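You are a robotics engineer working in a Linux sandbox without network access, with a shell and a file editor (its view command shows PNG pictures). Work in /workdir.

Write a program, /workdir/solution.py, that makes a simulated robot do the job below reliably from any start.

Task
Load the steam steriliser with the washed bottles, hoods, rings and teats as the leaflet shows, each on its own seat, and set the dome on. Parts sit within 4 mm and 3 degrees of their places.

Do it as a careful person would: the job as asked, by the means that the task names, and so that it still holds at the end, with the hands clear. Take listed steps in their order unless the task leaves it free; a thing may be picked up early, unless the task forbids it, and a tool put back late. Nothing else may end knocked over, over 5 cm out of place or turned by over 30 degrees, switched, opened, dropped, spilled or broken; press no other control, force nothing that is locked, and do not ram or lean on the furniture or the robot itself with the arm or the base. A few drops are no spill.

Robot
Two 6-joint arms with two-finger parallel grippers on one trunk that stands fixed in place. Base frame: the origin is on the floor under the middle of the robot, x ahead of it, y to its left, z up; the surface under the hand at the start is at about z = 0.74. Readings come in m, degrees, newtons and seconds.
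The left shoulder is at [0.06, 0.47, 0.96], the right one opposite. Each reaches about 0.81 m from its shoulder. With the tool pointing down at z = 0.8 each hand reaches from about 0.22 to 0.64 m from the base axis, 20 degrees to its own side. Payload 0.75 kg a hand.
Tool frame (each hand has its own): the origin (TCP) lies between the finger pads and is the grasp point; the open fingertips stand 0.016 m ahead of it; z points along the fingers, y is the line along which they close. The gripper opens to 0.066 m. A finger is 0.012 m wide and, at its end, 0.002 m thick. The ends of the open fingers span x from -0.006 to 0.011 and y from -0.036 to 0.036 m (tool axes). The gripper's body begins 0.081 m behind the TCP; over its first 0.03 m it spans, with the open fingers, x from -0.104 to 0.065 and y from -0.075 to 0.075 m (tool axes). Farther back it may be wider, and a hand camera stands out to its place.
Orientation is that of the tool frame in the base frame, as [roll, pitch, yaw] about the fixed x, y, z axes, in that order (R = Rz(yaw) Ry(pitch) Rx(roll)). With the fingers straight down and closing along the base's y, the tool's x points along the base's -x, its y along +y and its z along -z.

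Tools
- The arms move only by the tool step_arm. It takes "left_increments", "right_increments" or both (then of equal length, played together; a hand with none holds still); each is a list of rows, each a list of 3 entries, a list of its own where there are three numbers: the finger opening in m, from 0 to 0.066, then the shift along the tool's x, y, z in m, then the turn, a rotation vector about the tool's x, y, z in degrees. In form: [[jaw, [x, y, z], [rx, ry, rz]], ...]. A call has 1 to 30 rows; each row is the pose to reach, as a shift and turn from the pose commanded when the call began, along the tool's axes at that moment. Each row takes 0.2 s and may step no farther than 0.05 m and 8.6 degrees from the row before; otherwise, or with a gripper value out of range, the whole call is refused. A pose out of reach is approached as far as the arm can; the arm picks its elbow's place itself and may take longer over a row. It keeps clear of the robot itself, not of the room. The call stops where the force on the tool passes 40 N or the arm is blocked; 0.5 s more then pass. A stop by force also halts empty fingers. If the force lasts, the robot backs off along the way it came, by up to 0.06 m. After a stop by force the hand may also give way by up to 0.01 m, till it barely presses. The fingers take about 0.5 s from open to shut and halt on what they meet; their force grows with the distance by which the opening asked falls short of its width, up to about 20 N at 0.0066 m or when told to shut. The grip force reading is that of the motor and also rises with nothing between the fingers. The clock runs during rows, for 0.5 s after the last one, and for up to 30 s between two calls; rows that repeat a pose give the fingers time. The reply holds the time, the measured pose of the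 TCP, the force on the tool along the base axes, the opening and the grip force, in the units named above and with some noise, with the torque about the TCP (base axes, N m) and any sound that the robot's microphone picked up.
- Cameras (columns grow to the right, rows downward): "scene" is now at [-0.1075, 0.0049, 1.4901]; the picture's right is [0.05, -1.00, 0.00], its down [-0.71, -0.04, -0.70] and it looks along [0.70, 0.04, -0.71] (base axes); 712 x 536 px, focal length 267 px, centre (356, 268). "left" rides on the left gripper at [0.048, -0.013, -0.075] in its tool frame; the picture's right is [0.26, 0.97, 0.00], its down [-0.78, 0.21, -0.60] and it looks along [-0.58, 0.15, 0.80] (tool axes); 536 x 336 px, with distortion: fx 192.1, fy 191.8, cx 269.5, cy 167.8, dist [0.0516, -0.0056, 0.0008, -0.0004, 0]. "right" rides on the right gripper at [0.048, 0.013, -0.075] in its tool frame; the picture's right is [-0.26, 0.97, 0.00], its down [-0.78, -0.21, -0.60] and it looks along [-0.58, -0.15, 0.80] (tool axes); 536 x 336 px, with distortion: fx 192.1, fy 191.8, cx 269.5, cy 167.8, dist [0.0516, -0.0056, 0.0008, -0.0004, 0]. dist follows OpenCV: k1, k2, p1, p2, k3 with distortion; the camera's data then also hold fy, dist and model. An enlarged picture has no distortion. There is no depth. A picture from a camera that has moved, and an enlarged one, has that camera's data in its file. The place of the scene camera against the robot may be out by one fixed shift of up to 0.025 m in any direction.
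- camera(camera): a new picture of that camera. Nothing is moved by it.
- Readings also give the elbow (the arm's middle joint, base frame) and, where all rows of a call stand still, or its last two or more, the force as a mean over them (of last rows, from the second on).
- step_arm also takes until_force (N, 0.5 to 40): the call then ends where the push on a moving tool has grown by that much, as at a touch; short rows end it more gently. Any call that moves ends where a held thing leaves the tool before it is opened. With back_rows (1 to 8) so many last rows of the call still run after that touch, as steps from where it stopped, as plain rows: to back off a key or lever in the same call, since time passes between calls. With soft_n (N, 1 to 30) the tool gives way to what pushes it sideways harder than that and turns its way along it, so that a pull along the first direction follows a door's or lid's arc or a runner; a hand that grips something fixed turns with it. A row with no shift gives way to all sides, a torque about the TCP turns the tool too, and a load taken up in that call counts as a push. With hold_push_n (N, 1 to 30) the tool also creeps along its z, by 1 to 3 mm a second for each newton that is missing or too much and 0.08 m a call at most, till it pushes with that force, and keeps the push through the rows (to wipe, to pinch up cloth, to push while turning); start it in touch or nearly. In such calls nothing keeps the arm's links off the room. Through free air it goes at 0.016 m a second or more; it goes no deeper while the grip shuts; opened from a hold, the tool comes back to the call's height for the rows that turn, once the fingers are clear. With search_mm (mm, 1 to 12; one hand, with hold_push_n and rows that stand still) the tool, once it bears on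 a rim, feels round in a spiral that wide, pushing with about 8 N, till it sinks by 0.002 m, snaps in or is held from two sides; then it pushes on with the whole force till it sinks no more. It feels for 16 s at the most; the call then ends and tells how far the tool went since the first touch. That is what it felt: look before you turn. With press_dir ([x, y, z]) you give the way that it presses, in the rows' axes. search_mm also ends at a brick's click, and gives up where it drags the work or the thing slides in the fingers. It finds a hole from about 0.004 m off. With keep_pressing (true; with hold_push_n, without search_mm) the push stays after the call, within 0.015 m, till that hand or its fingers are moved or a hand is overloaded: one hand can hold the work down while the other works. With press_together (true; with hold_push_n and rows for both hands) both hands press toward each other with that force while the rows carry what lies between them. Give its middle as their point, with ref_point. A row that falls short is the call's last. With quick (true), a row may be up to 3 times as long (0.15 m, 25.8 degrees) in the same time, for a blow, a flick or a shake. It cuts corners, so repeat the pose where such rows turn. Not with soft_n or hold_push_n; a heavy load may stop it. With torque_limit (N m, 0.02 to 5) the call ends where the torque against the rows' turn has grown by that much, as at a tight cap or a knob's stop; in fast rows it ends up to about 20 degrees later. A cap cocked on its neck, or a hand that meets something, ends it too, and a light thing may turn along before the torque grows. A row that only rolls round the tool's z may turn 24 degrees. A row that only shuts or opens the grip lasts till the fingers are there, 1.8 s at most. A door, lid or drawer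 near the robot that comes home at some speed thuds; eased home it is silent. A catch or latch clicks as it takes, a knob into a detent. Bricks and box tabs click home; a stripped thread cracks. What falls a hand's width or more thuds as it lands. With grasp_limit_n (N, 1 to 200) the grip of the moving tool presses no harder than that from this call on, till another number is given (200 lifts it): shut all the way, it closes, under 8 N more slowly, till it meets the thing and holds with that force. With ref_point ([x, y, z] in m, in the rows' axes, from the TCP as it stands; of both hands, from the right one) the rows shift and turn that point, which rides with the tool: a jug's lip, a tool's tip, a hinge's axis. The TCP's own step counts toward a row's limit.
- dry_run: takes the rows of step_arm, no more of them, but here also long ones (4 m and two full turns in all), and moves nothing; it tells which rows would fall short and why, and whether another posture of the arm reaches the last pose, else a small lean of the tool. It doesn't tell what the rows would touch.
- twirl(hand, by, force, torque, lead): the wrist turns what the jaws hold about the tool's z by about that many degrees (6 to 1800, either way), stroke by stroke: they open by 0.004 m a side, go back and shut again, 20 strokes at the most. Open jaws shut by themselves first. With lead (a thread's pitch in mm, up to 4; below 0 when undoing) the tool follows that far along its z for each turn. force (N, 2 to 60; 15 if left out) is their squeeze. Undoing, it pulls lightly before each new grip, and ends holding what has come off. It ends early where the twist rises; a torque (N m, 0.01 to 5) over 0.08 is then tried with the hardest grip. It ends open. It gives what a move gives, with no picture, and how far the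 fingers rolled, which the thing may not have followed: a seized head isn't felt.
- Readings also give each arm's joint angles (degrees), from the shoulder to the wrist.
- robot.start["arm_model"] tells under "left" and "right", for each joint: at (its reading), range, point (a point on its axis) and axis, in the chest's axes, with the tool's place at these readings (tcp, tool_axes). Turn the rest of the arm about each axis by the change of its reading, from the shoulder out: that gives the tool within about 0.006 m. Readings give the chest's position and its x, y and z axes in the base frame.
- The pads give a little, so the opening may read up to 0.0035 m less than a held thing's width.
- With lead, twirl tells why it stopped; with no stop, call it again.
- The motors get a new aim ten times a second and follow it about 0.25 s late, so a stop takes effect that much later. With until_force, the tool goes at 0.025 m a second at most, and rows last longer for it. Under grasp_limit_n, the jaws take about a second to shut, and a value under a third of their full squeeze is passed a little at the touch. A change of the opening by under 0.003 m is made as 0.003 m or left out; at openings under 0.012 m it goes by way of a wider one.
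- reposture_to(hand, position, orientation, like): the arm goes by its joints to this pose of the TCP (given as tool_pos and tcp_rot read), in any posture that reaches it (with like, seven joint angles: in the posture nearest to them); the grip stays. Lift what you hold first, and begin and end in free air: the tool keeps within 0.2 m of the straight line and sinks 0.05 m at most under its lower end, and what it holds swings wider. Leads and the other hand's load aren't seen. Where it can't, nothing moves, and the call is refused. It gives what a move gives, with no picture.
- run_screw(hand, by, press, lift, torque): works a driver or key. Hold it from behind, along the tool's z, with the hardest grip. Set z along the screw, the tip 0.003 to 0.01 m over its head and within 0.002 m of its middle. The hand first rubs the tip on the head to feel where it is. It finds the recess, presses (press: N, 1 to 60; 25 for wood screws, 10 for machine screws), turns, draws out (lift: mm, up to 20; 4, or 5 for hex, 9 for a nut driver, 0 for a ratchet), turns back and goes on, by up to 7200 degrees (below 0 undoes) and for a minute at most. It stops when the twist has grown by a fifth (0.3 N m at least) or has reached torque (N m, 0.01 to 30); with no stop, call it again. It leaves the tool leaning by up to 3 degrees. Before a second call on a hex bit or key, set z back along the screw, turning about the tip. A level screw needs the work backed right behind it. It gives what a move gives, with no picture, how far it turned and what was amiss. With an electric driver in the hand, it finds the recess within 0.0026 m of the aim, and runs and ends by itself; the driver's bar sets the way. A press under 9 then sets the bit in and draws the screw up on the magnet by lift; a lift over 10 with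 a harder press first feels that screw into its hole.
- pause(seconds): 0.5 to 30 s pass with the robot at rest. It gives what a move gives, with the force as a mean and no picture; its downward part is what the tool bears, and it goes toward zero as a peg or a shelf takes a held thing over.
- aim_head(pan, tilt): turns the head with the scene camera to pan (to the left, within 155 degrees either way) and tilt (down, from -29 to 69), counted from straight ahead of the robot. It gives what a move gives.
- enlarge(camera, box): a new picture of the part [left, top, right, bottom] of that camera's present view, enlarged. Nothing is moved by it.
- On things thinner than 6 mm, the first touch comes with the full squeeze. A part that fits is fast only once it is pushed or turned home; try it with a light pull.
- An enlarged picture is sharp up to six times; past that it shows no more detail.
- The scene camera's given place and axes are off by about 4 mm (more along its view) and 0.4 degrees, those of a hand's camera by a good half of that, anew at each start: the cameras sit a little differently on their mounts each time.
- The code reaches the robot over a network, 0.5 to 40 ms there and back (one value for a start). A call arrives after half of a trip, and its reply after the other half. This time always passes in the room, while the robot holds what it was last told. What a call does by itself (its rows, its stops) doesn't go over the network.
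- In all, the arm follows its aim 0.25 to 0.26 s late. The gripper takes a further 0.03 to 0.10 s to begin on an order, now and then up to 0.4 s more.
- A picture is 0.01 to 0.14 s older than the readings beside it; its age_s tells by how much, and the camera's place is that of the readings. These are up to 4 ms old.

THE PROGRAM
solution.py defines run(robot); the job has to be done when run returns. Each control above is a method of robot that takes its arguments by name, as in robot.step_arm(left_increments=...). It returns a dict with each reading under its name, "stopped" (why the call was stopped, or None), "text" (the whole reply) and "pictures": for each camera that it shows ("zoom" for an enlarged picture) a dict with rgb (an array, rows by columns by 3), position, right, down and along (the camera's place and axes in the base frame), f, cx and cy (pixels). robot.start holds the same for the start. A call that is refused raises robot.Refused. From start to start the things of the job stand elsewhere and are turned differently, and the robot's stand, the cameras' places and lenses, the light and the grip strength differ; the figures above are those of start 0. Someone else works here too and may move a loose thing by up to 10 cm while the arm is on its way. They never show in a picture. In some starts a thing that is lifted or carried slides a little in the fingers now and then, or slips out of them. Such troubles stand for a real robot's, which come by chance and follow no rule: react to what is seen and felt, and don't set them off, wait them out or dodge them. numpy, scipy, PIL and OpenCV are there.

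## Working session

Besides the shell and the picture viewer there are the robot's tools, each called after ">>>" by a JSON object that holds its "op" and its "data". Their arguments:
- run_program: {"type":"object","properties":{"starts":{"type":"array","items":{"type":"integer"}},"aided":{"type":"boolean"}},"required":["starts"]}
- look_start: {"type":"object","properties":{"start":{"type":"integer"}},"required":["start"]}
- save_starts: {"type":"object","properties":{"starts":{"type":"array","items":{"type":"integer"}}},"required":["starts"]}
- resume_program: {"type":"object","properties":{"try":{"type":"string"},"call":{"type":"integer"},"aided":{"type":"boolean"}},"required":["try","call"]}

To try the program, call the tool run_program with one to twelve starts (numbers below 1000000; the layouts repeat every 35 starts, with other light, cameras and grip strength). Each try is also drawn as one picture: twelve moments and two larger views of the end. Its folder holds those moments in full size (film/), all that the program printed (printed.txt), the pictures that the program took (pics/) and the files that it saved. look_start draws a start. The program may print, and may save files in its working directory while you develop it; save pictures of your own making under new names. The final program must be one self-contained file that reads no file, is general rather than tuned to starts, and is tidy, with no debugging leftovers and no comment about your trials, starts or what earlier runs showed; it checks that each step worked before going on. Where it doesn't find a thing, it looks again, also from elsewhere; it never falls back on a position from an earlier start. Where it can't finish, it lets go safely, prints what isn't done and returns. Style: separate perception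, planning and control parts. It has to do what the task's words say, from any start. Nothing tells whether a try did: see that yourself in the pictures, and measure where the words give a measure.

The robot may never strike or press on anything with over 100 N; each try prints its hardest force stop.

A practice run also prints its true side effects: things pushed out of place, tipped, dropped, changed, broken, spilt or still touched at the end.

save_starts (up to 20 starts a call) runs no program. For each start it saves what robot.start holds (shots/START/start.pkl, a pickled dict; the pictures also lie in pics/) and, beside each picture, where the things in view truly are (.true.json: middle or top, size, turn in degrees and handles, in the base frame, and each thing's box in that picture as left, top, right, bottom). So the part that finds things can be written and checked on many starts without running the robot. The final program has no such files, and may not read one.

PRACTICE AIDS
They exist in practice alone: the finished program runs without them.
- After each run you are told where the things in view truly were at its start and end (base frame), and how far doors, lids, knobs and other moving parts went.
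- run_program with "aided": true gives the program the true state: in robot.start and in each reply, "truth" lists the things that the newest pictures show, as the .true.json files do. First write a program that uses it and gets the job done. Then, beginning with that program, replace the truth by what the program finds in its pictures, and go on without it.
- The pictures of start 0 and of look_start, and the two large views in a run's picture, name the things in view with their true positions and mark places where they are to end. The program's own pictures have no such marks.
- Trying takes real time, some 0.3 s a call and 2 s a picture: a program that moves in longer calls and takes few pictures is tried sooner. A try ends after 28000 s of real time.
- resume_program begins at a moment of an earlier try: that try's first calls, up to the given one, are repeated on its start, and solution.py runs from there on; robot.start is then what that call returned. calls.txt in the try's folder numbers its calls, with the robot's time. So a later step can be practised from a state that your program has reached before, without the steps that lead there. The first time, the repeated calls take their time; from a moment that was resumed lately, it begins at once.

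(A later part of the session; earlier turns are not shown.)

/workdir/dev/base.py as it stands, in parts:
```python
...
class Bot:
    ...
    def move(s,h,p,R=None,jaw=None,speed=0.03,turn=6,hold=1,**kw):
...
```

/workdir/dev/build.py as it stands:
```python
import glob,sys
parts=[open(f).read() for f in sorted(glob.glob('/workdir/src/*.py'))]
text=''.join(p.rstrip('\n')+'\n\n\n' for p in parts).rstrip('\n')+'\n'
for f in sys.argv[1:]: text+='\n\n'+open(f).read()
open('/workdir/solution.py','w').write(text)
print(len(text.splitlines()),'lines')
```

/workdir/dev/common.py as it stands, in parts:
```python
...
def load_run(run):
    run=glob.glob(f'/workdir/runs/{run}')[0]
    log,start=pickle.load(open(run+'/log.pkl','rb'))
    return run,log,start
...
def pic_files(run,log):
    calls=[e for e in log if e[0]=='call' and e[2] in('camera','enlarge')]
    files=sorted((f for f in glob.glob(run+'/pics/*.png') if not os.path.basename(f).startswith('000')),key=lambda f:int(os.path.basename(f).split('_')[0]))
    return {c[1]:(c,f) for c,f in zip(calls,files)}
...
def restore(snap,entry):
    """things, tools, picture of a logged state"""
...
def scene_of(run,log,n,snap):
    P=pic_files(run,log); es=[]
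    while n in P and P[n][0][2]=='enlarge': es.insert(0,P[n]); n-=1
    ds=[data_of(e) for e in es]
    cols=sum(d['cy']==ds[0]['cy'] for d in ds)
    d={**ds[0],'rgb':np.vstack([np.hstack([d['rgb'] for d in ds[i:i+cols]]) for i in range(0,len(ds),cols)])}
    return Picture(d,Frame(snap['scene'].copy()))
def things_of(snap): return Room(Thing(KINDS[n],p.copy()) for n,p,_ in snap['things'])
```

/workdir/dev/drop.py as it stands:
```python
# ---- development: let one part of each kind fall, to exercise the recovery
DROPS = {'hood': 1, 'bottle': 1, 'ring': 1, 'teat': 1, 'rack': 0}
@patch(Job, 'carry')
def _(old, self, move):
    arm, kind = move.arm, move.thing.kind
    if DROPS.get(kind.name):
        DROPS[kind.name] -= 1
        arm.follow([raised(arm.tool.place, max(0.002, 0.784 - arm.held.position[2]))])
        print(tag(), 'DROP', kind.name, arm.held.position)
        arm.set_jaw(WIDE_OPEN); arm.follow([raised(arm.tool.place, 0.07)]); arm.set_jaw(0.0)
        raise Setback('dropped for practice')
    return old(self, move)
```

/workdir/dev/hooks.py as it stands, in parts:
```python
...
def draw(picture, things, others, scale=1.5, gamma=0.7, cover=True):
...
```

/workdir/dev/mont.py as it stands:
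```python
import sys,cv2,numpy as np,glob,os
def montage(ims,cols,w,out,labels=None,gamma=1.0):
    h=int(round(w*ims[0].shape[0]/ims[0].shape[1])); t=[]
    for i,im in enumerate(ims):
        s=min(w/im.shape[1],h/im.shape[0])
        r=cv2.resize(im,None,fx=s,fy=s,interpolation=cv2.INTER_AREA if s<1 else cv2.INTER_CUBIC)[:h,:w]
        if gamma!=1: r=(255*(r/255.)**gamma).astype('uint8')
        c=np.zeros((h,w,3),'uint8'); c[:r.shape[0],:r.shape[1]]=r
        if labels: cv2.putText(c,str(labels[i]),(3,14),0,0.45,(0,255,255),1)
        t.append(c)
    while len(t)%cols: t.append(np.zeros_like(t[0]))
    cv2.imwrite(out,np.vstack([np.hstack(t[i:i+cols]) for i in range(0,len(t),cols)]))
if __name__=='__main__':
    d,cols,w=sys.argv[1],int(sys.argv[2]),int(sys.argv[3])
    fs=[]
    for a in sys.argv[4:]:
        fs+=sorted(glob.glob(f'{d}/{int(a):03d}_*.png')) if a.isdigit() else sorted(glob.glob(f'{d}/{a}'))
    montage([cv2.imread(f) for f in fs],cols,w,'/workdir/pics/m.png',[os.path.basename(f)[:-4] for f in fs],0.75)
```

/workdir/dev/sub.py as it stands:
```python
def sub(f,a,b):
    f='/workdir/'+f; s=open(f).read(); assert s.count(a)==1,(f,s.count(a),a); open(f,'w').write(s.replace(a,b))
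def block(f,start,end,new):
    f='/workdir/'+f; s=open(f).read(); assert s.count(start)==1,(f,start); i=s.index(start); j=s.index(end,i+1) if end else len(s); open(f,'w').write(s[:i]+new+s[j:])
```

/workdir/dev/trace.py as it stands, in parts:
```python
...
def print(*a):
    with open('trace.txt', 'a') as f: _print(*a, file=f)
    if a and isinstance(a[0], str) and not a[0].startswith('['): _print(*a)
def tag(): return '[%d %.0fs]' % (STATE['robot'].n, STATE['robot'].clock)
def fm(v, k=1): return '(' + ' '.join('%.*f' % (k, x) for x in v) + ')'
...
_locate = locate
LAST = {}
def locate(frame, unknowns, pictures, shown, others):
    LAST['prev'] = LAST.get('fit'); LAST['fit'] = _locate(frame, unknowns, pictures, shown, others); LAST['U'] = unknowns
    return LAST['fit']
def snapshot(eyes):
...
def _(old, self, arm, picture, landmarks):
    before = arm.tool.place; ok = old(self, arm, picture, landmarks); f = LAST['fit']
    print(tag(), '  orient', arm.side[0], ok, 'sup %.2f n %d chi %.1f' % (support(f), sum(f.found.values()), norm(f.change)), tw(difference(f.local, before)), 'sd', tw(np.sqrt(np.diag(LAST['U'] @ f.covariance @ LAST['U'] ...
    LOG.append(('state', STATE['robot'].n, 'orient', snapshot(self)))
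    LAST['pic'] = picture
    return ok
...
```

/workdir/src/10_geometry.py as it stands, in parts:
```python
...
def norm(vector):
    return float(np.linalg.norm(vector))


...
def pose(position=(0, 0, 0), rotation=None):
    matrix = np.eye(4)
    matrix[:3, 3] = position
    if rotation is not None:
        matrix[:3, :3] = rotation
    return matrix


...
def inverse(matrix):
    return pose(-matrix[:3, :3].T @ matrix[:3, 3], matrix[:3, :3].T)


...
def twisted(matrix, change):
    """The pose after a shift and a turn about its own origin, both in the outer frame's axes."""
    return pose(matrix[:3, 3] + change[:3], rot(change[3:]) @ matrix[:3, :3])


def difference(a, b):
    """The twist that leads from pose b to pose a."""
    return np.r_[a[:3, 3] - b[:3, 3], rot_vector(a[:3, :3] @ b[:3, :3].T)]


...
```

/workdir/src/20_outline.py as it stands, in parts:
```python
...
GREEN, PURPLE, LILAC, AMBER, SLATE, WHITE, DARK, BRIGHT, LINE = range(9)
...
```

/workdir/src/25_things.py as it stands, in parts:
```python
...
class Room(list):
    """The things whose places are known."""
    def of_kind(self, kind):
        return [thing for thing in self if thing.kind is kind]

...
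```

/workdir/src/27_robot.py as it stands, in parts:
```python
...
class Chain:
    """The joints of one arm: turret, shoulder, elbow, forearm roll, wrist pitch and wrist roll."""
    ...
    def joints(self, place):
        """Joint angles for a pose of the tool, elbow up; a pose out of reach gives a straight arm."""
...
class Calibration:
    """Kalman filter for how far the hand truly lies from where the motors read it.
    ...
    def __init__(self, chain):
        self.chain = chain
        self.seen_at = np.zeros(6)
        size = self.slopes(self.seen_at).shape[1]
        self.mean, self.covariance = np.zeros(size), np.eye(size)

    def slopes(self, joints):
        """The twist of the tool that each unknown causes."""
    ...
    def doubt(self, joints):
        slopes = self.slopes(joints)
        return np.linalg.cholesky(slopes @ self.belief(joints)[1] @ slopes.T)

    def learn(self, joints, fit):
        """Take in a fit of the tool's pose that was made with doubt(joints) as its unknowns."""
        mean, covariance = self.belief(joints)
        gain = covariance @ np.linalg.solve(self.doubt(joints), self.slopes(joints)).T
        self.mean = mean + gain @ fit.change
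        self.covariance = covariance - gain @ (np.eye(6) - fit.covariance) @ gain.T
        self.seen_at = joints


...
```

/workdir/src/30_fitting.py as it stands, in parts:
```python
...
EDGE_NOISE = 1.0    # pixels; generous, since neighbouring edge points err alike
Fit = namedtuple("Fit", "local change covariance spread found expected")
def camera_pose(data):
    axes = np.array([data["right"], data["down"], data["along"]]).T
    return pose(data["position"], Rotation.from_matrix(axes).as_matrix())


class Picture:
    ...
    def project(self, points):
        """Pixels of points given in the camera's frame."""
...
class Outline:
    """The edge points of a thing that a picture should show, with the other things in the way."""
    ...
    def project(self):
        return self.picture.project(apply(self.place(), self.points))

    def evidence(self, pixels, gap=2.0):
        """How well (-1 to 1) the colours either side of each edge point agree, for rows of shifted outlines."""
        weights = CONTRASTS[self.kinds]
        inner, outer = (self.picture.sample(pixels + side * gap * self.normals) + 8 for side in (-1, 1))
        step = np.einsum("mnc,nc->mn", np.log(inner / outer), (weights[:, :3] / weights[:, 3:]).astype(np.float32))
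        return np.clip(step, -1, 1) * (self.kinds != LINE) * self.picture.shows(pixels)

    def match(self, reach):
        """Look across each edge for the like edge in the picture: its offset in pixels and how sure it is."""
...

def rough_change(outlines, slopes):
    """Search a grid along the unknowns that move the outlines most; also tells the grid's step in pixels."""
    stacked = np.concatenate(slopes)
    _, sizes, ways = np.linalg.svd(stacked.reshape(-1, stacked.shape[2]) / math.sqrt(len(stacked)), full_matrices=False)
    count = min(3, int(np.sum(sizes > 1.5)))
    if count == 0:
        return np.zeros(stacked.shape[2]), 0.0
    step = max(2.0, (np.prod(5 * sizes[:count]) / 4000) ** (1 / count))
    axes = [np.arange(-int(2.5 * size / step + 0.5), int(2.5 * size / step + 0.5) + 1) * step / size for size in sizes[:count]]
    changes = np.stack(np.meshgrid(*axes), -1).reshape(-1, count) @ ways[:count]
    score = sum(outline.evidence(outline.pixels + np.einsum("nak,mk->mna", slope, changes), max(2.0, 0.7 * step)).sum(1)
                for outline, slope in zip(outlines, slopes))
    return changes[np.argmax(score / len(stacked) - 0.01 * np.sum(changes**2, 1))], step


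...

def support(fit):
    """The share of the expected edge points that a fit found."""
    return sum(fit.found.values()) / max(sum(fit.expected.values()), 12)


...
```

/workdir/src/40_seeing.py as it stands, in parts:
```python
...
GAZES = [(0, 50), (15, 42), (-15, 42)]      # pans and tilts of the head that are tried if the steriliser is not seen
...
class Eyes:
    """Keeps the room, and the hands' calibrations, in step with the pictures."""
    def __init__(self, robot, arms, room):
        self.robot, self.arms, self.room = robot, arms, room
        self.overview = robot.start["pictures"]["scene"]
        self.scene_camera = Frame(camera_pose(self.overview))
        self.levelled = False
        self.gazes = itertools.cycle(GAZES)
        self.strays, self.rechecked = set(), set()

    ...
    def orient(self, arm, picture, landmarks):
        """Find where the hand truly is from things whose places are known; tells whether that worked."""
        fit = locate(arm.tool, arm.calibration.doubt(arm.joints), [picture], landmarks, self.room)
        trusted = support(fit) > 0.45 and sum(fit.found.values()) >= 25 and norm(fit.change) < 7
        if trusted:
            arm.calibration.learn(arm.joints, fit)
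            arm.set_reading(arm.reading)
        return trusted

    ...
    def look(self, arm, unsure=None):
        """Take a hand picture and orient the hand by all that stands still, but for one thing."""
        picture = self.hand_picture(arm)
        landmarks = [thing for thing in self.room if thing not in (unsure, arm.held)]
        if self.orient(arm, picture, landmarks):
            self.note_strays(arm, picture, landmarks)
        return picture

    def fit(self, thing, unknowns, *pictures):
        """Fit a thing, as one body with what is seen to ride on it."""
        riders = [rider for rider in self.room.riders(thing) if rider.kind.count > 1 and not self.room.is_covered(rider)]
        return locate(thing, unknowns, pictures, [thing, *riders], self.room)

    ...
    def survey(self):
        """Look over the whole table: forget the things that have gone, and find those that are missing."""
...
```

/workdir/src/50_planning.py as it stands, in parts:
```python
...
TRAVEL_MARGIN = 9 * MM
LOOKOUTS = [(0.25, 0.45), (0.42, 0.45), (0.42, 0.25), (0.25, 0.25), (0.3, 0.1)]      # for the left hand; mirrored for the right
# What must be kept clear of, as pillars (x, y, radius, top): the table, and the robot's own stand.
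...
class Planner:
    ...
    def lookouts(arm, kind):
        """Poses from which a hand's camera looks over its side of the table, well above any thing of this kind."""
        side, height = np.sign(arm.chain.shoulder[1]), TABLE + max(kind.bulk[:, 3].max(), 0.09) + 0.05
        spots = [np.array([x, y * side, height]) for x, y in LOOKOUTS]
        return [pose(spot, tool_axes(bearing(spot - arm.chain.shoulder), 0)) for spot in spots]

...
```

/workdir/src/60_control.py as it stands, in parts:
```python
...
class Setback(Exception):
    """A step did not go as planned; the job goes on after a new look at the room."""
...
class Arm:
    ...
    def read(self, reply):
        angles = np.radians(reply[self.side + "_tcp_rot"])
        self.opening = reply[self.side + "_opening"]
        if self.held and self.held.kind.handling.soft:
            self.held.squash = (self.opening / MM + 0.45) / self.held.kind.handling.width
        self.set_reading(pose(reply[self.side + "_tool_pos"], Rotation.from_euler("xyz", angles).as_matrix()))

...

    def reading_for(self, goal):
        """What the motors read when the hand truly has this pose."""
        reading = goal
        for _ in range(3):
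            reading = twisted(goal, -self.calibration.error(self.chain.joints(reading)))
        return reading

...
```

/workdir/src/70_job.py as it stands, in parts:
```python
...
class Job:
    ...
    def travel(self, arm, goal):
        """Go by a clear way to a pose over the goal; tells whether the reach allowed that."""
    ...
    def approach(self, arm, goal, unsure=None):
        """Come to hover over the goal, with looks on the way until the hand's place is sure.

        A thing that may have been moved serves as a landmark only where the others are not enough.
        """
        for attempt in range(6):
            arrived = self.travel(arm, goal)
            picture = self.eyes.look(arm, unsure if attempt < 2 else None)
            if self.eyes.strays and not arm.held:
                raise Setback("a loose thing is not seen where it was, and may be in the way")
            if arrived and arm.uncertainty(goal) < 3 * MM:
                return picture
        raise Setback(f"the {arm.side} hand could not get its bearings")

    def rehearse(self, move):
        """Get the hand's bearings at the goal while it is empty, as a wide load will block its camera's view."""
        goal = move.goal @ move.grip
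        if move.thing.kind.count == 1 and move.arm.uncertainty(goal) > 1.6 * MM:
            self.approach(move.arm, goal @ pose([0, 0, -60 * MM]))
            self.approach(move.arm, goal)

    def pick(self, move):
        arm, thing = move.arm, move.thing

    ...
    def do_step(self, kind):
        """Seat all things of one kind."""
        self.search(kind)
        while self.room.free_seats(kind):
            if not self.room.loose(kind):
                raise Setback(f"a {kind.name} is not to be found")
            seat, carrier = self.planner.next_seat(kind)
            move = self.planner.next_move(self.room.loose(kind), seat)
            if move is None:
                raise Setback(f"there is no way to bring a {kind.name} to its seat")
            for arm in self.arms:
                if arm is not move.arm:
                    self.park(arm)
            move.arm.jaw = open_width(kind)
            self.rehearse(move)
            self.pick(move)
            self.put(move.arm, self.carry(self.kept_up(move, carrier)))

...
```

```bash
cd /workdir; sed -n 1,45p runs/025_start37/trace.txt | cut -c1-190; ls runs/025_start37/pics | head -30 | tr '\n' ' '
```

```text
[1 5s]   travel l True sigma 21.8 left (1.5 1.0 2.9 1.2 0.1 0.0)
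[2 11s]   travel r True sigma 21.6 left (2.2 1.0 2.0 -1.2 -0.2 0.0)
[10 11s]   refit steriliser  scene True sup 0.89 n 984 chi 1.0 (-0.8 -0.5 0.8 -0.4 0.3 -0.1) sd (0.3 0.1 0.3 0.1 0.1 0.1)
[10 11s] SURVEY 20 
[10 11s] PICK hood left tilt 56 yaws -80 0 (0.407 0.469 0.744) -> (0.373 -0.019 0.800)
[11 23s]   travel l True sigma 27.4 left (-1.6 4.5 -99.2 0.3 -0.0 0.4)
[12 23s]   orient l False sup 0.21 n 406 chi 1.3 (-12.4 21.6 -3.3 1.3 1.1 -0.4) sd (0.8 0.4 0.6 0.1 0.2 0.1)
[13 24s]   travel l True sigma 27.4 left (-1.4 3.8 -99.2 0.1 0.1 1.0)
[14 24s]   orient l False sup 0.39 n 832 chi 1.9 (-10.8 4.8 -6.1 2.5 0.8 -5.2) sd (0.6 0.3 0.4 0.1 0.1 0.1)
[15 25s]   travel l True sigma 27.4 left (-0.7 0.9 -98.6 -0.1 -0.2 0.3)
[16 25s]   orient l False sup 0.21 n 410 chi 1.0 (-14.6 11.3 -7.2 1.2 1.0 -0.5) sd (0.7 0.3 0.6 0.1 0.2 0.1)
[17 27s]   travel l True sigma 27.4 left (0.2 1.0 -98.9 0.0 -0.1 0.0)
[18 27s]   orient l False sup 0.34 n 735 chi 1.8 (-11.5 5.7 -6.5 2.2 0.8 -4.8) sd (0.6 0.3 0.4 0.1 0.1 0.1)
[19 28s]   travel l True sigma 27.4 left (-2.1 -0.1 -100.4 -0.1 0.3 -0.0)
[20 28s]   orient l False sup 0.20 n 381 chi 1.4 (-19.4 15.7 -9.7 0.9 0.4 -0.1) sd (0.8 0.4 0.6 0.1 0.2 0.1)
[21 29s]   travel l True sigma 27.4 left (-0.3 0.7 -99.6 -0.0 0.1 0.1)
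[22 29s]   orient l False sup 0.19 n 382 chi 1.4 (-19.4 14.1 -11.1 0.9 0.5 -0.6) sd (0.7 0.4 0.6 0.1 0.2 0.1)
[22 29s] SETBACK the left hand could not get its bearings
Setback: the left hand could not get its bearings.
[23 34s]   travel l True sigma 21.8 left (3.0 -3.4 1.6 0.0 -0.4 -0.9)
[31 34s] SURVEY 20 ste 0.89/0.89 0.0|tra 0.82/0.68 0.9|dom 0.96/0.96 0.1|rac 0.77/0.77 0.0|rin 0.89/0.90 0.0|rin 0.93/0.93 0.0|rin 0.96/0.96 0.0|rin 0.94/0.94 0.0|tea 0.73/0.74 0.0|tea 0.66/
[31 34s] PICK hood left tilt 56 yaws -80 0 (0.407 0.468 0.744) -> (0.373 -0.019 0.800)
[32 42s]   travel l True sigma 27.4 left (-0.6 4.6 -99.1 0.1 -0.1 0.6)
[33 42s]   orient l False sup 0.36 n 782 chi 1.9 (-11.8 5.6 -6.6 2.2 0.6 -5.0) sd (0.6 0.3 0.4 0.1 0.1 0.1)
[34 43s]   travel l True sigma 27.4 left (-0.8 2.5 -99.8 -0.1 -0.1 0.6)
[35 43s]   orient l False sup 0.21 n 414 chi 1.4 (-13.8 13.7 -9.1 1.2 1.1 -2.3) sd (0.9 0.4 0.6 0.1 0.2 0.1)
[36 44s]   travel l True sigma 27.4 left (-0.7 0.8 -100.5 0.0 0.5 0.3)
[37 44s]   orient l False sup 0.19 n 397 chi 1.3 (-17.1 12.7 -10.7 1.2 0.7 -1.5) sd (0.8 0.4 0.6 0.1 0.2 0.1)
[38 46s]   travel l True sigma 27.4 left (-0.4 0.2 -99.3 0.2 -0.2 -0.1)
[39 46s]   orient l False sup 0.20 n 404 chi 1.4 (-19.3 13.8 -11.4 0.9 0.3 -0.9) sd (0.8 0.4 0.6 0.1 0.2 0.1)
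[40 47s]   travel l True sigma 27.4 left (-0.8 -0.8 -99.5 -0.1 0.2 -0.2)
[41 47s]   orient l False sup 0.28 n 574 chi 1.6 (-11.3 7.1 -7.5 1.7 1.0 -4.1) sd (0.5 0.3 0.5 0.1 0.1 0.1)
[42 49s]   travel l True sigma 27.4 left (0.3 -0.3 -99.5 -0.1 0.2 0.2)
[43 49s]   orient l False sup 0.37 n 813 chi 1.9 (-10.9 5.3 -6.3 2.4 0.9 -5.0) sd (0.6 0.3 0.4 0.1 0.1 0.1)
[43 49s] SETBACK the left hand could not get its bearings
Setback: the left hand could not get its bearings.
[44 53s]   travel l True sigma 21.8 left (1.9 -2.9 1.1 0.0 0.0 -0.7)
[52 53s] SURVEY 20 ste 0.89/0.89 0.0|tra 0.80/0.64 0.1|dom 0.96/0.96 0.0|rac 0.77/0.77 0.0|rin 0.90/0.91 0.0|rin 0.91/0.92 0.0|rin 0.96/0.96 0.0|rin 0.94/0.94 0.0|tea 0.73/0.76 0.0|tea 0.66/
[52 53s] PICK hood left tilt 56 yaws -80 0 (0.407 0.468 0.744) -> (0.373 -0.019 0.800)
[53 61s]   travel l True sigma 27.4 left (-1.4 2.8 -98.9 0.0 0.0 0.1)
[54 61s]   orient l False sup 0.21 n 396 chi 1.4 (-18.2 16.3 -9.9 1.0 0.5 -0.6) sd (0.8 0.4 0.6 0.1 0.2 0.1)
[55 62s]   travel l True sigma 27.4 left (-0.3 2.7 -99.3 0.1 -0.2 0.6)
[56 62s]   orient l False sup 0.21 n 408 chi 1.3 (-12.0 20.4 -3.7 1.3 1.3 -0.6) sd (0.8 0.4 0.7 0.1 0.2 0.1)
[57 64s]   travel l True sigma 27.4 left (-0.5 1.1 -100.0 -0.1 -0.0 -0.1)
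[58 64s]   orient l False sup 0.21 n 411 chi 1.3 (-17.5 14.1 -10.1 1.1 0.5 -1.2) sd (0.9 0.4 0.6 0.1 0.2 0.1)
000_left.json 000_left.png 000_right.json 000_right.png 000_scene.json 000_scene.png 004_zoom.json 004_zoom.png 005_zoom.json 005_zoom.png 006_zoom.json 006_zoom.png 007_zoom.json 007_zoom.png 008_zoom.json 008_zoom.png 009_zoom.json 009_zoom.png 010_zoom.json 010_zoom.png 011_zoom.json 011_zoom.png 014_left.json 014_left.png 016_left.json 016_left.png 018_left.json 018_left.png 020_left.json 020_left.png 
```

```bash
cd /workdir && cat > dev/t.py <<'E'
exec(open('/workdir/dev/common.py').read())
run,log,start=load_run('025_start37'); P=pic_files(run,log); ims=[]
st=[e for e in log if e[0]=='state' and e[1]==12 and e[2]=='orient'][0][3]; things,tools,pic=restore(st,P[12])
ims.append(draw(pic,things,things))
nominal=inverse(pose(start['left_tool_pos'],Rotation.from_euler('xyz',np.radians(start['left_tcp_rot'])).as_matrix()))@camera_pose(start['pictures']['left'])
print('mount change',difference(st['arms']['left'][1],nominal)*[1e3,1e3,1e3,1,1,1])
ch=Chain('left',start); cal=Calibration(ch); U=cal.doubt(ch.joints(st['arms']['left'][2])); tool=tools['left']; home=tool.local
print('prior sd',np.sqrt(np.diag(U@U.T))*[1e3,1e3,1e3,1,1,1])
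rng=np.random.default_rng(0); res=[]
for i in range(40):
    tool.local=twisted(home,U@rng.normal(size=6)); t=time.time(); f=locate(tool,U*.6,[pic],things,things)
    d=difference(f.local,home); res.append((support(f),d,f.local,time.time()-t))
res.sort(key=lambda r:-r[0])
for s,d,_,t in res[:14]: print('%.2f'%s,(d*[1e3,1e3,1e3,1,1,1]).round(1),'chi',np.linalg.solve(U,d).round(1),'%.1fs'%t)
tool.local=res[0][2]; ims.append(draw(pic,things,things))
cv2.imwrite('/workdir/pics/m1.png',np.hstack(ims))
E
python3 dev/t.py
```

```text
mount change [ 1.4201 -1.0134  0.1136 -0.0747  0.0466  0.0949]
prior sd [21.7318 22.047  23.1665  2.4754  3.7511  3.315 ]
0.68 [-8.8  0.7 -4.8  3.5  1.  -6.1] chi [-0.4  0.1 -0.1  1.6  0.6 -1.5] 0.3s
0.67 [-8.8  0.7 -4.7  3.5  1.  -6.1] chi [-0.4  0.1 -0.1  1.6  0.6 -1.5] 0.3s
0.67 [-8.9  0.8 -4.7  3.5  1.  -6.1] chi [-0.4  0.1 -0.1  1.6  0.6 -1.4] 0.2s
0.65 [-8.3  0.7 -4.7  3.5  1.  -6.3] chi [-0.4  0.1 -0.1  1.6  0.6 -1.5] 0.3s
0.53 [-7.6  3.  -7.   2.5  1.3 -6.3] chi [-0.3  0.2 -0.2  1.2  0.5 -1.8] 0.3s
0.29 [-10.1  -0.3  -6.2   3.3   1.5  -4.3] chi [-0.5  0.  -0.1  1.6  0.7 -0.8] 0.2s
0.29 [-20.3   3.8 -21.9  -0.1  -0.7  -4.7] chi [-0.9  0.3 -0.7  0.2 -1.5 -1.7] 0.3s
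0.24 [-18.9  17.4  -0.3  -0.6  -2.6  -4.6] chi [-0.9  0.9  0.2 -0.4 -1.7 -2.1] 0.2s
0.20 [-31.7  10.1 -36.8  -2.1   3.3   2.5] chi [-1.5  0.6 -1.2 -0.6 -0.9  0.4] 0.3s
0.20 [-23.6   1.5 -13.1   1.7   0.2  -1.3] chi [-1.1  0.2 -0.2  1.  -0.7 -0.1] 0.3s
0.20 [-24.4   8.4 -42.4  -2.5   4.1   1.5] chi [-1.1  0.5 -1.6 -0.8 -0.6  0. ] 0.3s
0.20 [-28.7  29.6  -0.5   1.5  -0.1   2.3] chi [-1.3  1.5  0.3  0.4 -0.6  0.4] 0.3s
0.19 [-27.1  20.  -17.    0.1   1.6   2.3] chi [-1.2  1.  -0.4  0.  -0.5  0.5] 0.2s
0.19 [-35.3  19.9   6.6   3.7  -0.9   3.2] chi [-1.6  1.   0.8  1.5 -0.6  1.3] 0.2s
```

View /workdir/pics/m1.png

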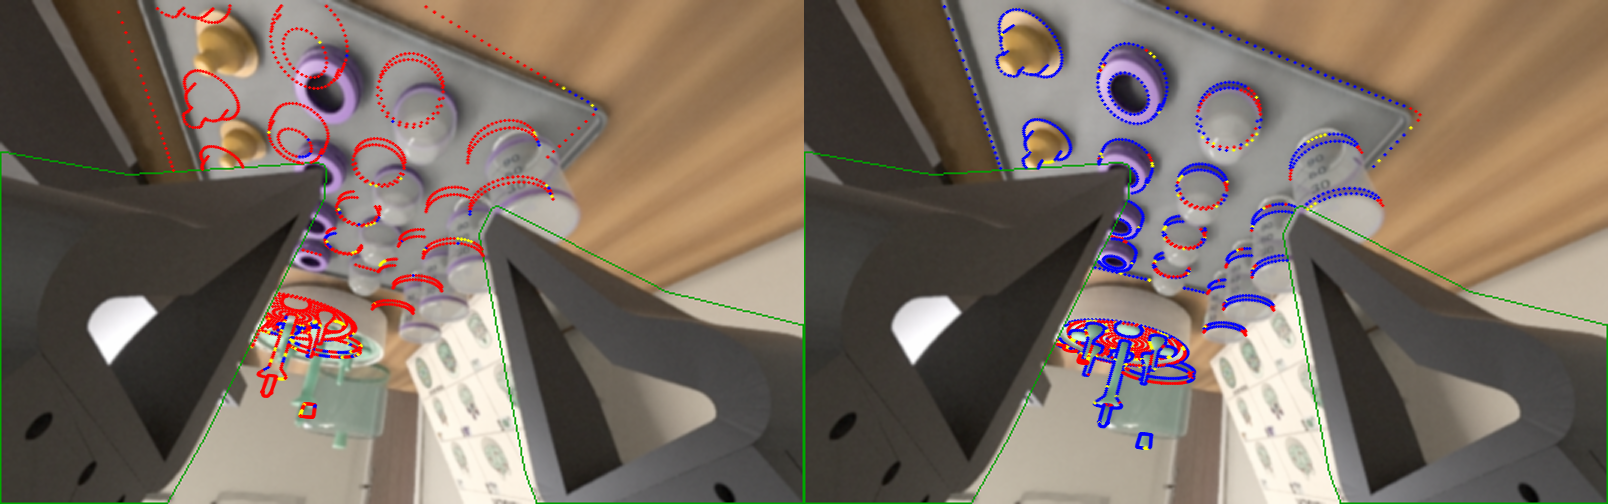

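```bash
cd /workdir && cat > dev/l1.py <<'E'
exec(open('/workdir/dev/common.py').read())
cases=[]
for run in sorted(glob.glob('/workdir/runs/02[0-5]_start*')+glob.glob('/workdir/runs/017_start*')):
    name=os.path.basename(run); run,log,start=load_run(name); P=pic_files(run,log); done=set()
    tr=[l for l in open(run+'/trace.txt') if ' orient ' in l]
    for l in tr:
        n=int(l[1:].split()[0]); w=l.split(); side={'l':'left','r':'right'}[w[3]]
        if side in done: continue
        done.add(side)
        st=[e for e in log if e[0]=='state' and e[1]==n and e[2]=='orient'][0][3]
        print(name,l[:120].strip())
        ch=Chain(side,start); U=Calibration(ch).doubt(ch.joints(st['arms'][side][2]))
        if w[4]=='True' and float(w[6])>.5: cases.append((name,st,P[n],side,U))
pickle.dump(cases,open('/workdir/dev/locks.pkl','wb'))
E
python3 dev/l1.py | cut -c1-125
```

```text
017_start1 [10 22s]   orient l True sup 0.80 n 637 chi 0.7 (-10.7 -0.4 -0.9 -0.3 0.2 -0.9) sd (0.3 0.2 0.3 0.1 0.1 0.1)
017_start1 [504 672s]   orient r True sup 0.71 n 273 chi 1.3 (-12.6 2.0 5.7 1.7 0.2 -1.6) sd (0.4 0.4 0.4 0.0 0.1 0.1)
017_start2 [12 22s]   orient l False sup 0.32 n 679 chi 1.6 (-11.1 -6.4 -8.2 1.7 0.3 -4.5) sd (0.6 0.3 0.5 0.1 0.2 0.1)
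017_start2 [250 334s]   orient r True sup 0.76 n 653 chi 1.3 (1.6 -12.5 -4.4 -3.0 -1.3 1.0) sd (0.3 0.4 0.6 0.1 0.1 0.1)
017_start4 [10 21s]   orient l True sup 0.64 n 1314 chi 0.9 (-8.7 10.1 -0.5 -0.2 1.2 -1.1) sd (0.4 0.2 0.2 0.0 0.1 0.0)
017_start4 [224 310s]   orient r True sup 0.83 n 604 chi 1.7 (0.2 8.3 10.1 2.8 0.9 1.9) sd (0.5 0.5 0.7 0.1 0.1 0.1)
017_start6 [12 20s]   orient l True sup 0.68 n 1273 chi 1.2 (-9.4 -1.6 0.2 -0.6 -1.8 -0.5) sd (0.4 0.2 0.2 0.0 0.1 0.0)
017_start6 [505 647s]   orient r True sup 0.78 n 873 chi 1.0 (-13.0 -3.3 0.9 1.7 0.4 -0.4) sd (0.3 0.4 0.4 0.1 0.1 0.0)
017_start7 [10 21s]   orient l True sup 0.87 n 518 chi 2.2 (-2.2 0.2 -2.2 -1.1 -1.8 6.6) sd (0.3 0.2 0.3 0.1 0.1 0.1)
017_start7 [569 758s]   orient r True sup 0.73 n 402 chi 1.8 (-8.0 -5.1 5.5 3.6 2.4 -2.4) sd (0.3 0.3 0.3 0.1 0.1 0.1)
017_start9 [12 21s]   orient l True sup 0.68 n 1218 chi 1.2 (-9.4 -5.7 -1.2 1.3 -1.3 -0.2) sd (0.4 0.1 0.2 0.0 0.1 0.0)
017_start9 [548 698s]   orient r True sup 0.84 n 791 chi 1.8 (-13.2 -6.3 5.8 3.4 1.5 -0.7) sd (0.4 0.4 0.4 0.1 0.1 0.0)
020_start10 [12 22s]   orient l True sup 0.61 n 1325 chi 0.8 (13.9 1.3 -0.5 -0.0 -0.8 1.4) sd (0.4 0.2 0.2 0.0 0.1 0.0)
020_start10 [257 330s]   orient r True sup 0.72 n 568 chi 1.0 (15.1 -5.1 -2.1 -1.8 0.1 -0.4) sd (0.3 0.3 0.6 0.1 0.1 0.1)
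020_start11 [10 21s]   orient l True sup 0.68 n 1518 chi 0.9 (7.4 -4.9 -1.2 0.2 1.1 0.7) sd (0.3 0.1 0.2 0.0 0.1 0.0)
020_start11 [248 333s]   orient r True sup 0.82 n 650 chi 1.1 (8.2 -7.2 3.9 1.4 0.7 0.3) sd (0.3 0.5 0.6 0.1 0.1 0.1)
020_start12 [10 22s]   orient l True sup 0.69 n 1311 chi 0.9 (0.8 3.5 0.5 -1.4 0.1 -0.5) sd (0.4 0.1 0.2 0.0 0.1 0.0)
020_start12 [225 311s]   orient r True sup 0.79 n 826 chi 2.3 (-4.5 6.1 13.7 5.1 2.2 -2.7) sd (0.3 0.3 0.6 0.1 0.1 0.1)
020_start13 [12 21s]   orient l True sup 0.63 n 1207 chi 1.1 (-9.8 0.0 -1.7 0.9 -1.4 0.7) sd (0.4 0.2 0.2 0.0 0.1 0.0)
020_start13 [220 296s]   orient r True sup 0.82 n 528 chi 0.8 (-5.9 -6.7 5.4 1.3 0.7 0.1) sd (0.4 0.6 0.7 0.1 0.1 0.1)
020_start14 [12 21s]   orient l True sup 0.68 n 1348 chi 2.3 (-7.5 17.4 -0.2 -1.2 -2.3 -2.7) sd (0.4 0.1 0.2 0.0 0.1 0.0)
020_start14 [498 636s]   orient r True sup 0.77 n 909 chi 1.1 (-12.3 19.4 2.3 -0.0 -0.6 1.1) sd (0.3 0.4 0.4 0.1 0.1 0.0)
020_start15 [12 22s]   orient l True sup 0.84 n 659 chi 1.3 (-13.2 -1.2 -0.2 1.6 -1.5 -1.3) sd (0.2 0.2 0.3 0.1 0.1 0.1)
020_start15 [500 626s]   orient r True sup 0.77 n 384 chi 0.6 (-9.7 -5.4 -0.0 -0.2 0.4 0.4) sd (0.3 0.3 0.3 0.0 0.1 0.1)
020_start16 [12 22s]   orient l True sup 0.81 n 741 chi 1.5 (-17.8 7.5 -2.5 0.9 2.3 -3.0) sd (0.2 0.2 0.3 0.1 0.1 0.0)
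020_start16 [247 323s]   orient r True sup 0.71 n 720 chi 2.7 (-13.2 13.9 4.1 1.9 2.8 -4.9) sd (0.4 0.5 0.7 0.1 0.1 0.1)
020_start17 [12 22s]   orient l True sup 0.71 n 1360 chi 1.2 (3.8 10.7 -0.0 -0.1 -1.4 -1.9) sd (0.4 0.1 0.2 0.0 0.1 0.0)
020_start17 [255 330s]   orient r True sup 0.76 n 677 chi 1.7 (6.2 6.7 6.2 2.1 0.6 2.3) sd (0.3 0.3 0.6 0.1 0.1 0.1)
021_start12 [10 21s]   orient l True sup 0.71 n 1329 chi 0.9 (1.1 3.5 0.6 -1.4 0.1 -0.5) sd (0.4 0.1 0.2 0.0 0.1 0.0)
021_start12 [230 315s]   orient r True sup 0.79 n 829 chi 2.2 (-4.5 5.9 13.3 5.1 2.2 -2.9) sd (0.4 0.3 0.6 0.1 0.1 0.1)
022_start18 [10 22s]   orient l True sup 0.78 n 581 chi 1.2 (0.0 -5.0 -1.0 2.0 0.1 -2.9) sd (0.3 0.2 0.2 0.1 0.1 0.1)
022_start18 [498 656s]   orient r True sup 0.78 n 439 chi 0.9 (6.7 -7.7 -2.4 -1.2 0.5 0.6) sd (0.3 0.2 0.3 0.0 0.1 0.1)
023_start19 [16 21s]   orient l True sup 0.77 n 624 chi 2.3 (4.1 7.2 -0.8 3.7 0.9 1.0) sd (0.3 0.3 0.2 0.1 0.1 0.0)
023_start19 [531 633s]   orient r True sup 0.74 n 882 chi 1.1 (6.6 9.5 -0.4 -1.2 -1.5 0.7) sd (0.3 0.3 0.3 0.1 0.1 0.0)
023_start35 [12 20s]   orient l True sup 0.68 n 1386 chi 2.0 (-13.3 2.8 -4.1 4.1 0.8 -1.5) sd (0.4 0.1 0.2 0.0 0.1 0.0)
023_start35 [287 354s]   orient r True sup 0.77 n 744 chi 1.2 (-9.8 -0.7 3.5 0.3 2.4 -1.7) sd (0.3 0.4 0.6 0.1 0.1 0.1)
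023_start40 [12 21s]   orient l True sup 0.67 n 1335 chi 1.6 (-1.5 1.3 0.8 -1.1 -1.5 -2.8) sd (0.4 0.1 0.2 0.0 0.1 0.0)
023_start40 [249 325s]   orient r True sup 0.84 n 566 chi 0.8 (-1.9 -3.4 -3.6 -1.3 0.5 1.4) sd (0.3 0.6 0.6 0.1 0.1 0.1)
023_start43 [16 20s]   orient l True sup 0.87 n 552 chi 1.3 (5.5 11.5 -0.0 -1.0 -2.0 0.8) sd (0.3 0.2 0.3 0.1 0.1 0.1)
023_start43 [513 609s]   orient r True sup 0.72 n 847 chi 1.2 (-0.4 9.9 -0.4 -1.5 -1.6 3.0) sd (0.3 0.4 0.4 0.1 0.1 0.1)
023_start46 [12 21s]   orient l True sup 0.62 n 1205 chi 0.7 (-4.7 16.0 -0.9 0.2 0.8 1.0) sd (0.4 0.2 0.2 0.0 0.1 0.0)
023_start46 [250 322s]   orient r True sup 0.81 n 625 chi 0.8 (-1.2 13.1 3.9 1.2 0.6 0.7) sd (0.4 0.5 0.6 0.1 0.1 0.1)
023_start48 [12 21s]   orient l True sup 0.67 n 1513 chi 1.0 (-6.6 0.3 -2.3 0.8 -1.5 0.6) sd (0.3 0.1 0.2 0.0 0.1 0.0)
023_start48 [248 324s]   orient r True sup 0.80 n 509 chi 0.9 (-4.5 -7.4 6.1 1.6 0.3 -0.1) sd (0.4 0.6 0.7 0.1 0.1 0.1)
024_start36 [26 20s]   orient l True sup 0.76 n 1003 chi 0.9 (11.9 -1.9 0.4 -0.0 0.8 -0.8) sd (0.5 0.7 0.5 0.1 0.1 0.1)
025_start37 [12 23s]   orient l False sup 0.21 n 406 chi 1.3 (-12.4 21.6 -3.3 1.3 1.1 -0.4) sd (0.8 0.4 0.6 0.1 0.2 0.1)
025_start44 [10 20s]   orient l True sup 0.69 n 1261 chi 1.0 (0.9 19.0 -1.6 1.3 -1.0 -0.2) sd (0.4 0.2 0.2 0.0 0.1 0.0)
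025_start44 [622 809s]   orient r True sup 0.81 n 856 chi 1.5 (2.3 17.5 5.6 3.6 1.1 -0.4) sd (0.3 0.3 0.4 0.1 0.1 0.0)
```

```bash
cd /workdir && cat > dev/l2.py <<'E'
exec(open('/workdir/dev/common.py').read())
cases=pickle.load(open('/workdir/dev/locks.pkl','rb')); rng=np.random.default_rng(int(sys.argv[1])); scale=float(sys.argv[2]); tally=Counter(); T=time.time()
class FakeCal:
    def doubt(s,j): return s.U
    def learn(s,j,fit): s.fit=fit
class FakeArm:
    joints=reading=None
    def set_reading(s,r): pass
for name,st,entry,side,U in cases:
    things,tools,pic=restore(st,entry); tool=tools[side]; truth=tool.local
    eyes=Eyes.__new__(Eyes); eyes.room=Room(things); eyes.dice=np.random.default_rng(0)
    for k in range(2):
        e=U@rng.normal(size=6)*scale; tool.local=twisted(truth,e); arm=FakeArm(); arm.tool=tool; arm.calibration=FakeCal(); arm.calibration.U=U
        ok=eyes.orient(arm,pic,list(things))
        if ok:
            d=difference(arm.calibration.fit.local,truth); good=norm(d[:3])<.002 and norm(d[3:])<.5
            tally['good' if good else 'WRONG']+=1
            if not good: print(name,side,'wrong %.2f'%support(arm.calibration.fit),(d*[1e3,1e3,1e3,1,1,1]).round(1))
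        else: tally['none']+=1
print(tally,'%.0fs'%(time.time()-T))
E
python3 dev/l2.py 0 1.0
```

```text
017_start7 left wrong 0.87 [ 0.  74.3 -0.   0.   0.   0. ]
020_start10 right wrong 0.45 [-10.1   6.8  -0.9  -0.4  -1.7  -0.3]
020_start11 left wrong 0.55 [ 0.8  1.7 -2.  -0.7  0.3 -0.1]
020_start11 right wrong 0.77 [ 2.4  0.1  0.3 -0.   0.2  0.2]
020_start12 left wrong 0.45 [ 0.3  4.8 -2.7 -1.7 -0.  -0.1]
020_start13 right wrong 0.57 [-10.4  -7.3 -12.6   1.5  -0.2  -1.2]
020_start15 left wrong 0.67 [  0.3 -74.1  -0.2  -0.   -0.   -0. ]
020_start15 left wrong 0.73 [-0.3 73.9 -0.2 -0.  -0.  -0. ]
020_start16 right wrong 0.77 [-2.7  1.8 -0.  -0.1 -0.4 -0.1]
020_start16 right wrong 0.77 [-2.8  1.8 -0.2 -0.1 -0.4 -0.1]
023_start35 right wrong 0.55 [-12.6   4.3  -2.2  -0.   -1.1  -1. ]
023_start40 right wrong 0.77 [ 3.  -1.4 -1.4  0.2  0.3  0.2]
Counter({'good': 69, 'WRONG': 12, 'none': 11}) 22s
```

```bash
cd /workdir && python3 - <<'E'
exec(open('/workdir/dev/sub.py').read())
f='src/30_fitting.py'
block(f,"def rough_change(","def support(",'''def rough_change(outlines, slopes, start):
    """Search a grid along the unknowns that move the outlines most; also tells the grid's step in pixels."""
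    stacked = np.concatenate(slopes)
    _, sizes, ways = np.linalg.svd(stacked.reshape(-1, stacked.shape[2]) / math.sqrt(len(stacked)), full_matrices=False)
    count = min(3, int(np.sum(sizes > 1.5)))
    if count == 0:
        return start, 0.0
    step = max(2.0, (np.prod(5 * sizes[:count]) / 4000) ** (1 / count))
    axes = [np.arange(-int(2.5 * size / step + 0.5), int(2.5 * size / step + 0.5) + 1) * step / size for size in sizes[:count]]
    shifts = (np.stack(np.meshgrid(*axes), -1).reshape(-1, count) - ways[:count] @ start) @ ways[:count]
    score = sum(outline.evidence(outline.pixels + np.einsum("nak,mk->mna", slope, shifts), max(2.0, 0.7 * step)).sum(1)
                for outline, slope in zip(outlines, slopes))
    return start + shifts[np.argmax(score / len(stacked) - 0.01 * np.sum((start + shifts) ** 2, 1))], step


def locate(frame, unknowns, pictures, shown, others, start=None):
    """Fit a frame (a thing, or what carries the camera) so that the things `shown` match the pictures.

    `unknowns` are the twists by which the frame may be off; a seventh row is its squash. The frame itself is left
    as it was. The fit tells, for each thing shown, how many edge points were expected and how many were found.
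    """
    home, squash, size = frame.local, frame.squash, unknowns.shape[1]

    def linearise(change, most=None):
        outlines, moves = None, []
        for twist in (change + 1e-3 * np.eye(size + 1, size, -1)) @ unknowns.T:
            frame.local, frame.squash = twisted(home, twist[:6]), squash + twist[6:].sum()
            if outlines is None:
                outlines = list(filter(len, (Outline(picture, thing, others, most) for picture in pictures for thing in shown)))
            else:
                moves.append([(outline.project() - outline.pixels) / 1e-3 for outline in outlines])
        frame.local, frame.squash = home, squash
        return outlines, [np.stack(move, -1) for move in zip(*moves)]

    found, expected = Counter(), Counter()
    nothing = Fit(home, np.zeros(size), np.eye(size), np.linalg.norm(unknowns, axis=1), found, expected)
    change = nothing.change if start is None else start
    outlines, slopes = linearise(change, max(20, 200 // max(len(shown), 1)))
    if not outlines:
        return nothing
    change, step = rough_change(outlines, slopes, change)
    for reach in [reach for reach in (18, 12, 8) if reach < 3 * step] + [5, 3, 2]:
        for _ in range(3):
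            outlines, slopes = linearise(change)
            if not outlines:
                return nothing
            offsets, sure = np.concatenate([outline.match(reach) for outline in outlines], axis=1)
            across = np.concatenate([np.einsum("nak,na->nk", slope, o.normals) for o, slope in zip(outlines, slopes)])
            update, information = robust_update(across, offsets, sure, change, max(0.5, reach / 4))
            change = change + update
            if np.sqrt(np.mean((across @ update) ** 2)) < reach / 6:
                break
    hits = (sure > 0.4) & (np.abs(offsets - across @ update) < 1.2)
    for outline, hit in zip(outlines, np.split(hits, np.cumsum([len(outline) for outline in outlines]))):
        found[outline.thing] += int(hit[outline.kinds != LILAC].sum())
        expected[outline.thing] += int(np.sum(outline.kinds != LILAC))
    covariance = np.linalg.inv(information)
    return Fit(twisted(home, unknowns[:6] @ change), change, covariance, np.sqrt(np.diag(unknowns @ covariance @ unknowns.T)),
               found, expected)


''')
sub(f,"def locate(frame",'''def robust_update(across, offsets, sure, change, scale):
    """The step of the unknowns that best explains the edges' offsets, heeding outliers little; with its information."""
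    update = np.zeros(len(change))
    for width in (2 * scale, 1.5 * scale, scale, scale):
        weight = sure**2 / (1 + ((offsets - across @ update) / width) ** 2) ** 2 / max(EDGE_NOISE, scale) ** 2
        information = across.T @ (weight[:, None] * across) + np.eye(len(change))
        update = np.linalg.solve(information, across.T @ (weight * offsets) - change)
    return update, information


def locate(frame''')
f='src/40_seeing.py'
sub(f,'''        fit = locate(arm.tool, arm.calibration.doubt(arm.joints), [picture], landmarks, self.room)
''','''        unknowns = arm.calibration.doubt(arm.joints)
        starts = [None, *self.dice.normal(size=(12 if arm.calibration.lost else 0, 6))]
        fit = max((locate(arm.tool, unknowns, [picture], landmarks, self.room, start) for start in starts),
                  key=lambda fit: support(fit) - 0.005 * norm(fit.change) ** 2)
''')
sub(f,"""        self.gazes = itertools.cycle(GAZES)
""","""        self.gazes, self.dice = itertools.cycle(GAZES), np.random.default_rng(0)
""")
f='src/27_robot.py'
sub(f,"""        self.mean, self.covariance = np.zeros(size), np.eye(size)

""","""        self.mean, self.covariance, self.lost = np.zeros(size), np.eye(size), True

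""")
sub(f,"""        self.seen_at = joints
""","""        self.seen_at, self.lost = joints, False
""")
sub('dev/l2.py',"class FakeCal:\n","class FakeCal:\n    lost=len(sys.argv)<4\n")
sub('dev/trace.py',"""def locate(frame, unknowns, pictures, shown, others):
    LAST['prev'] = LAST.get('fit'); LAST['fit'] = _locate(frame, unknowns, pictures, shown, others); LAST['U'] = unknowns
""","""def locate(frame, unknowns, *a):
    LAST['prev'] = LAST.get('fit'); LAST['fit'] = _locate(frame, unknowns, *a); LAST['U'] = unknowns; LAST.setdefault('all', []).append(LAST['fit'])
""")
sub('dev/trace.py',"""    before = arm.tool.place; ok = old(self, arm, picture, landmarks); f = LAST['fit']
""","""    LAST['all'] = []; before = arm.tool.place; ok = old(self, arm, picture, landmarks); f = max(LAST['all'], key=lambda f: support(f) - 0.005 * norm(f.change) ** 2)
    if len(LAST['all']) > 1: print(tag(), 'LOCK', fm([support(f) for f in LAST['all']], 2))
""")
E
(python3 dev/l2.py 0 1.0 single > /tmp/a.txt &  python3 dev/l2.py 0 1.0 > /tmp/b.txt; wait); cat /tmp/a.txt /tmp/b.txt
```

```text
017_start7 left wrong 0.87 [ 0.  74.3 -0.   0.   0.   0. ]
020_start13 right wrong 0.66 [-4.2 -5.4 -6.9  0.9 -0.1 -0.5]
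020_start15 left wrong 0.67 [  0.3 -74.1  -0.2  -0.   -0.   -0. ]
020_start15 left wrong 0.73 [-0.3 73.9 -0.2 -0.  -0.  -0. ]
020_start16 right wrong 0.77 [-2.7  1.8 -0.1 -0.1 -0.4 -0.1]
020_start16 right wrong 0.78 [-2.8  1.8 -0.2 -0.1 -0.4 -0.1]
Counter({'good': 77, 'none': 9, 'WRONG': 6}) 26s
020_start16 right wrong 0.78 [-2.7  1.8 -0.1 -0.1 -0.4 -0.1]
020_start16 right wrong 0.78 [-2.8  1.8 -0.2 -0.1 -0.4 -0.1]
Counter({'good': 90, 'WRONG': 2}) 379s
```

```bash
cd /workdir && python3 - <<'E'
exec(open('/workdir/dev/sub.py').read())
f='src/70_job.py'
sub(f,'''                return picture
        raise Setback(f"the {arm.side} hand could not get its bearings")
''','''                return picture
        if not arm.held:
            arm.forget_calibration()
        raise Setback(f"the {arm.side} hand could not get its bearings")

    def take_bearings(self, arm, kind):
        """Look from one place after another until it is known where the hand truly is."""
        for lookout in self.planner.lookouts(arm, kind):
            if arm.calibration.lost:
                self.travel(arm, lookout)
                self.eyes.look(arm)
''')
sub(f,'''            self.rehearse(move)
''','''            self.take_bearings(move.arm, kind)
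            self.rehearse(move)
''')
sub('src/60_control.py','''    def reading_for(self, goal):''','''    def forget_calibration(self):
        self.calibration = Calibration(self.chain)
        self.set_reading(self.reading)

    def reading_for(self, goal):''')
sub('src/50_planning.py',"LOOKOUTS = [(0.25, 0.45), (0.42, 0.45), (0.42, 0.25), (0.25, 0.25), (0.3, 0.1)]","LOOKOUTS = [(0.25, 0.25), (0.3, 0.1), (0.42, 0.25), (0.42, 0.45), (0.25, 0.45)]")
E
cat dev/s1.py | head -40
```

```text
# offline survey on the first mosaic of runs
exec(open('/workdir/dev/common.py').read())
class R: pass
class OffEyes(Eyes):
    def scene_picture(self, points):
        p=self.pic; p.camera=self.scene_camera; return p
for r in sys.argv[1:]:
    run,log,start=load_run(r); R.start=start
    st=[e for e in log if e[0]=='state' and e[2]=='survey']
    if not st: continue
    room=Room(); E=OffEyes(R,[],room); E.pic=scene_of(run,log,st[0][1],st[0][3])
    t=time.time(); E.survey(); print(r,len(room),'t %.1f'%(time.time()-t))
    for t in room.of_kind(TRAY):
        f=locate(t,doubt(1),[E.pic],[t],room); print('  tray',t.position,bearing(t.place[:3,0]),support(f))
        print('  parts in tray', [tuple(np.round(apply(inverse(t.place),u.position)*1000,0)) for u in room if u.kind is RING])
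```

```bash
cd /workdir && cat > dev/s2.py <<'E'
exec(open('/workdir/dev/common.py').read())
class R: pass
class OffEyes(Eyes):
    def scene_picture(self, points):
        p=self.pic; p.camera=self.scene_camera; return p
for r in sys.argv[1:]:
    run,log,start=load_run(r); R.start=start
    st=[e for e in log if e[0]=='state' and e[2]=='survey']
    room=Room(); E=OffEyes(R,[],room); E.pic=scene_of(run,log,st[0][1],st[0][3]); old=things_of(st[0][3])
    t=time.time(); E.survey()
    print(r,len(room),'t %.1f'%(time.time()-t),'max diff %.1f mm'%(1000*max(min(norm(t.position-u.position) for u in old.of_kind(t.kind)) for t in room)))
E
(python3 dev/s2.py $(cd runs; ls -d 020_*) > /tmp/a.txt & python3 dev/s2.py $(cd runs; ls -d 02[235]_*) > /tmp/b.txt; wait); cat /tmp/a.txt /tmp/b.txt; python3 dev/build.py dev/hooks.py dev/trace.py dev/drop.py
```

```text
020_start10 20 t 5.1 max diff 0.2 mm
020_start11 20 t 5.0 max diff 0.0 mm
020_start12 20 t 4.7 max diff 0.0 mm
020_start13 20 t 5.0 max diff 0.0 mm
020_start14 20 t 4.7 max diff 0.1 mm
020_start15 20 t 5.3 max diff 0.0 mm
020_start16 20 t 4.7 max diff 0.6 mm
020_start17 20 t 5.1 max diff 0.0 mm
022_start18 20 t 4.8 max diff 0.0 mm
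023_start19 20 t 5.3 max diff 0.0 mm
023_start35 20 t 5.2 max diff 0.0 mm
023_start40 20 t 5.0 max diff 0.0 mm
023_start43 20 t 4.9 max diff 0.1 mm
023_start46 20 t 4.8 max diff 0.1 mm
023_start48 20 t 4.7 max diff 0.0 mm
025_start37 20 t 4.9 max diff 0.0 mm
025_start44 20 t 4.4 max diff 0.0 mm
1838 lines
```

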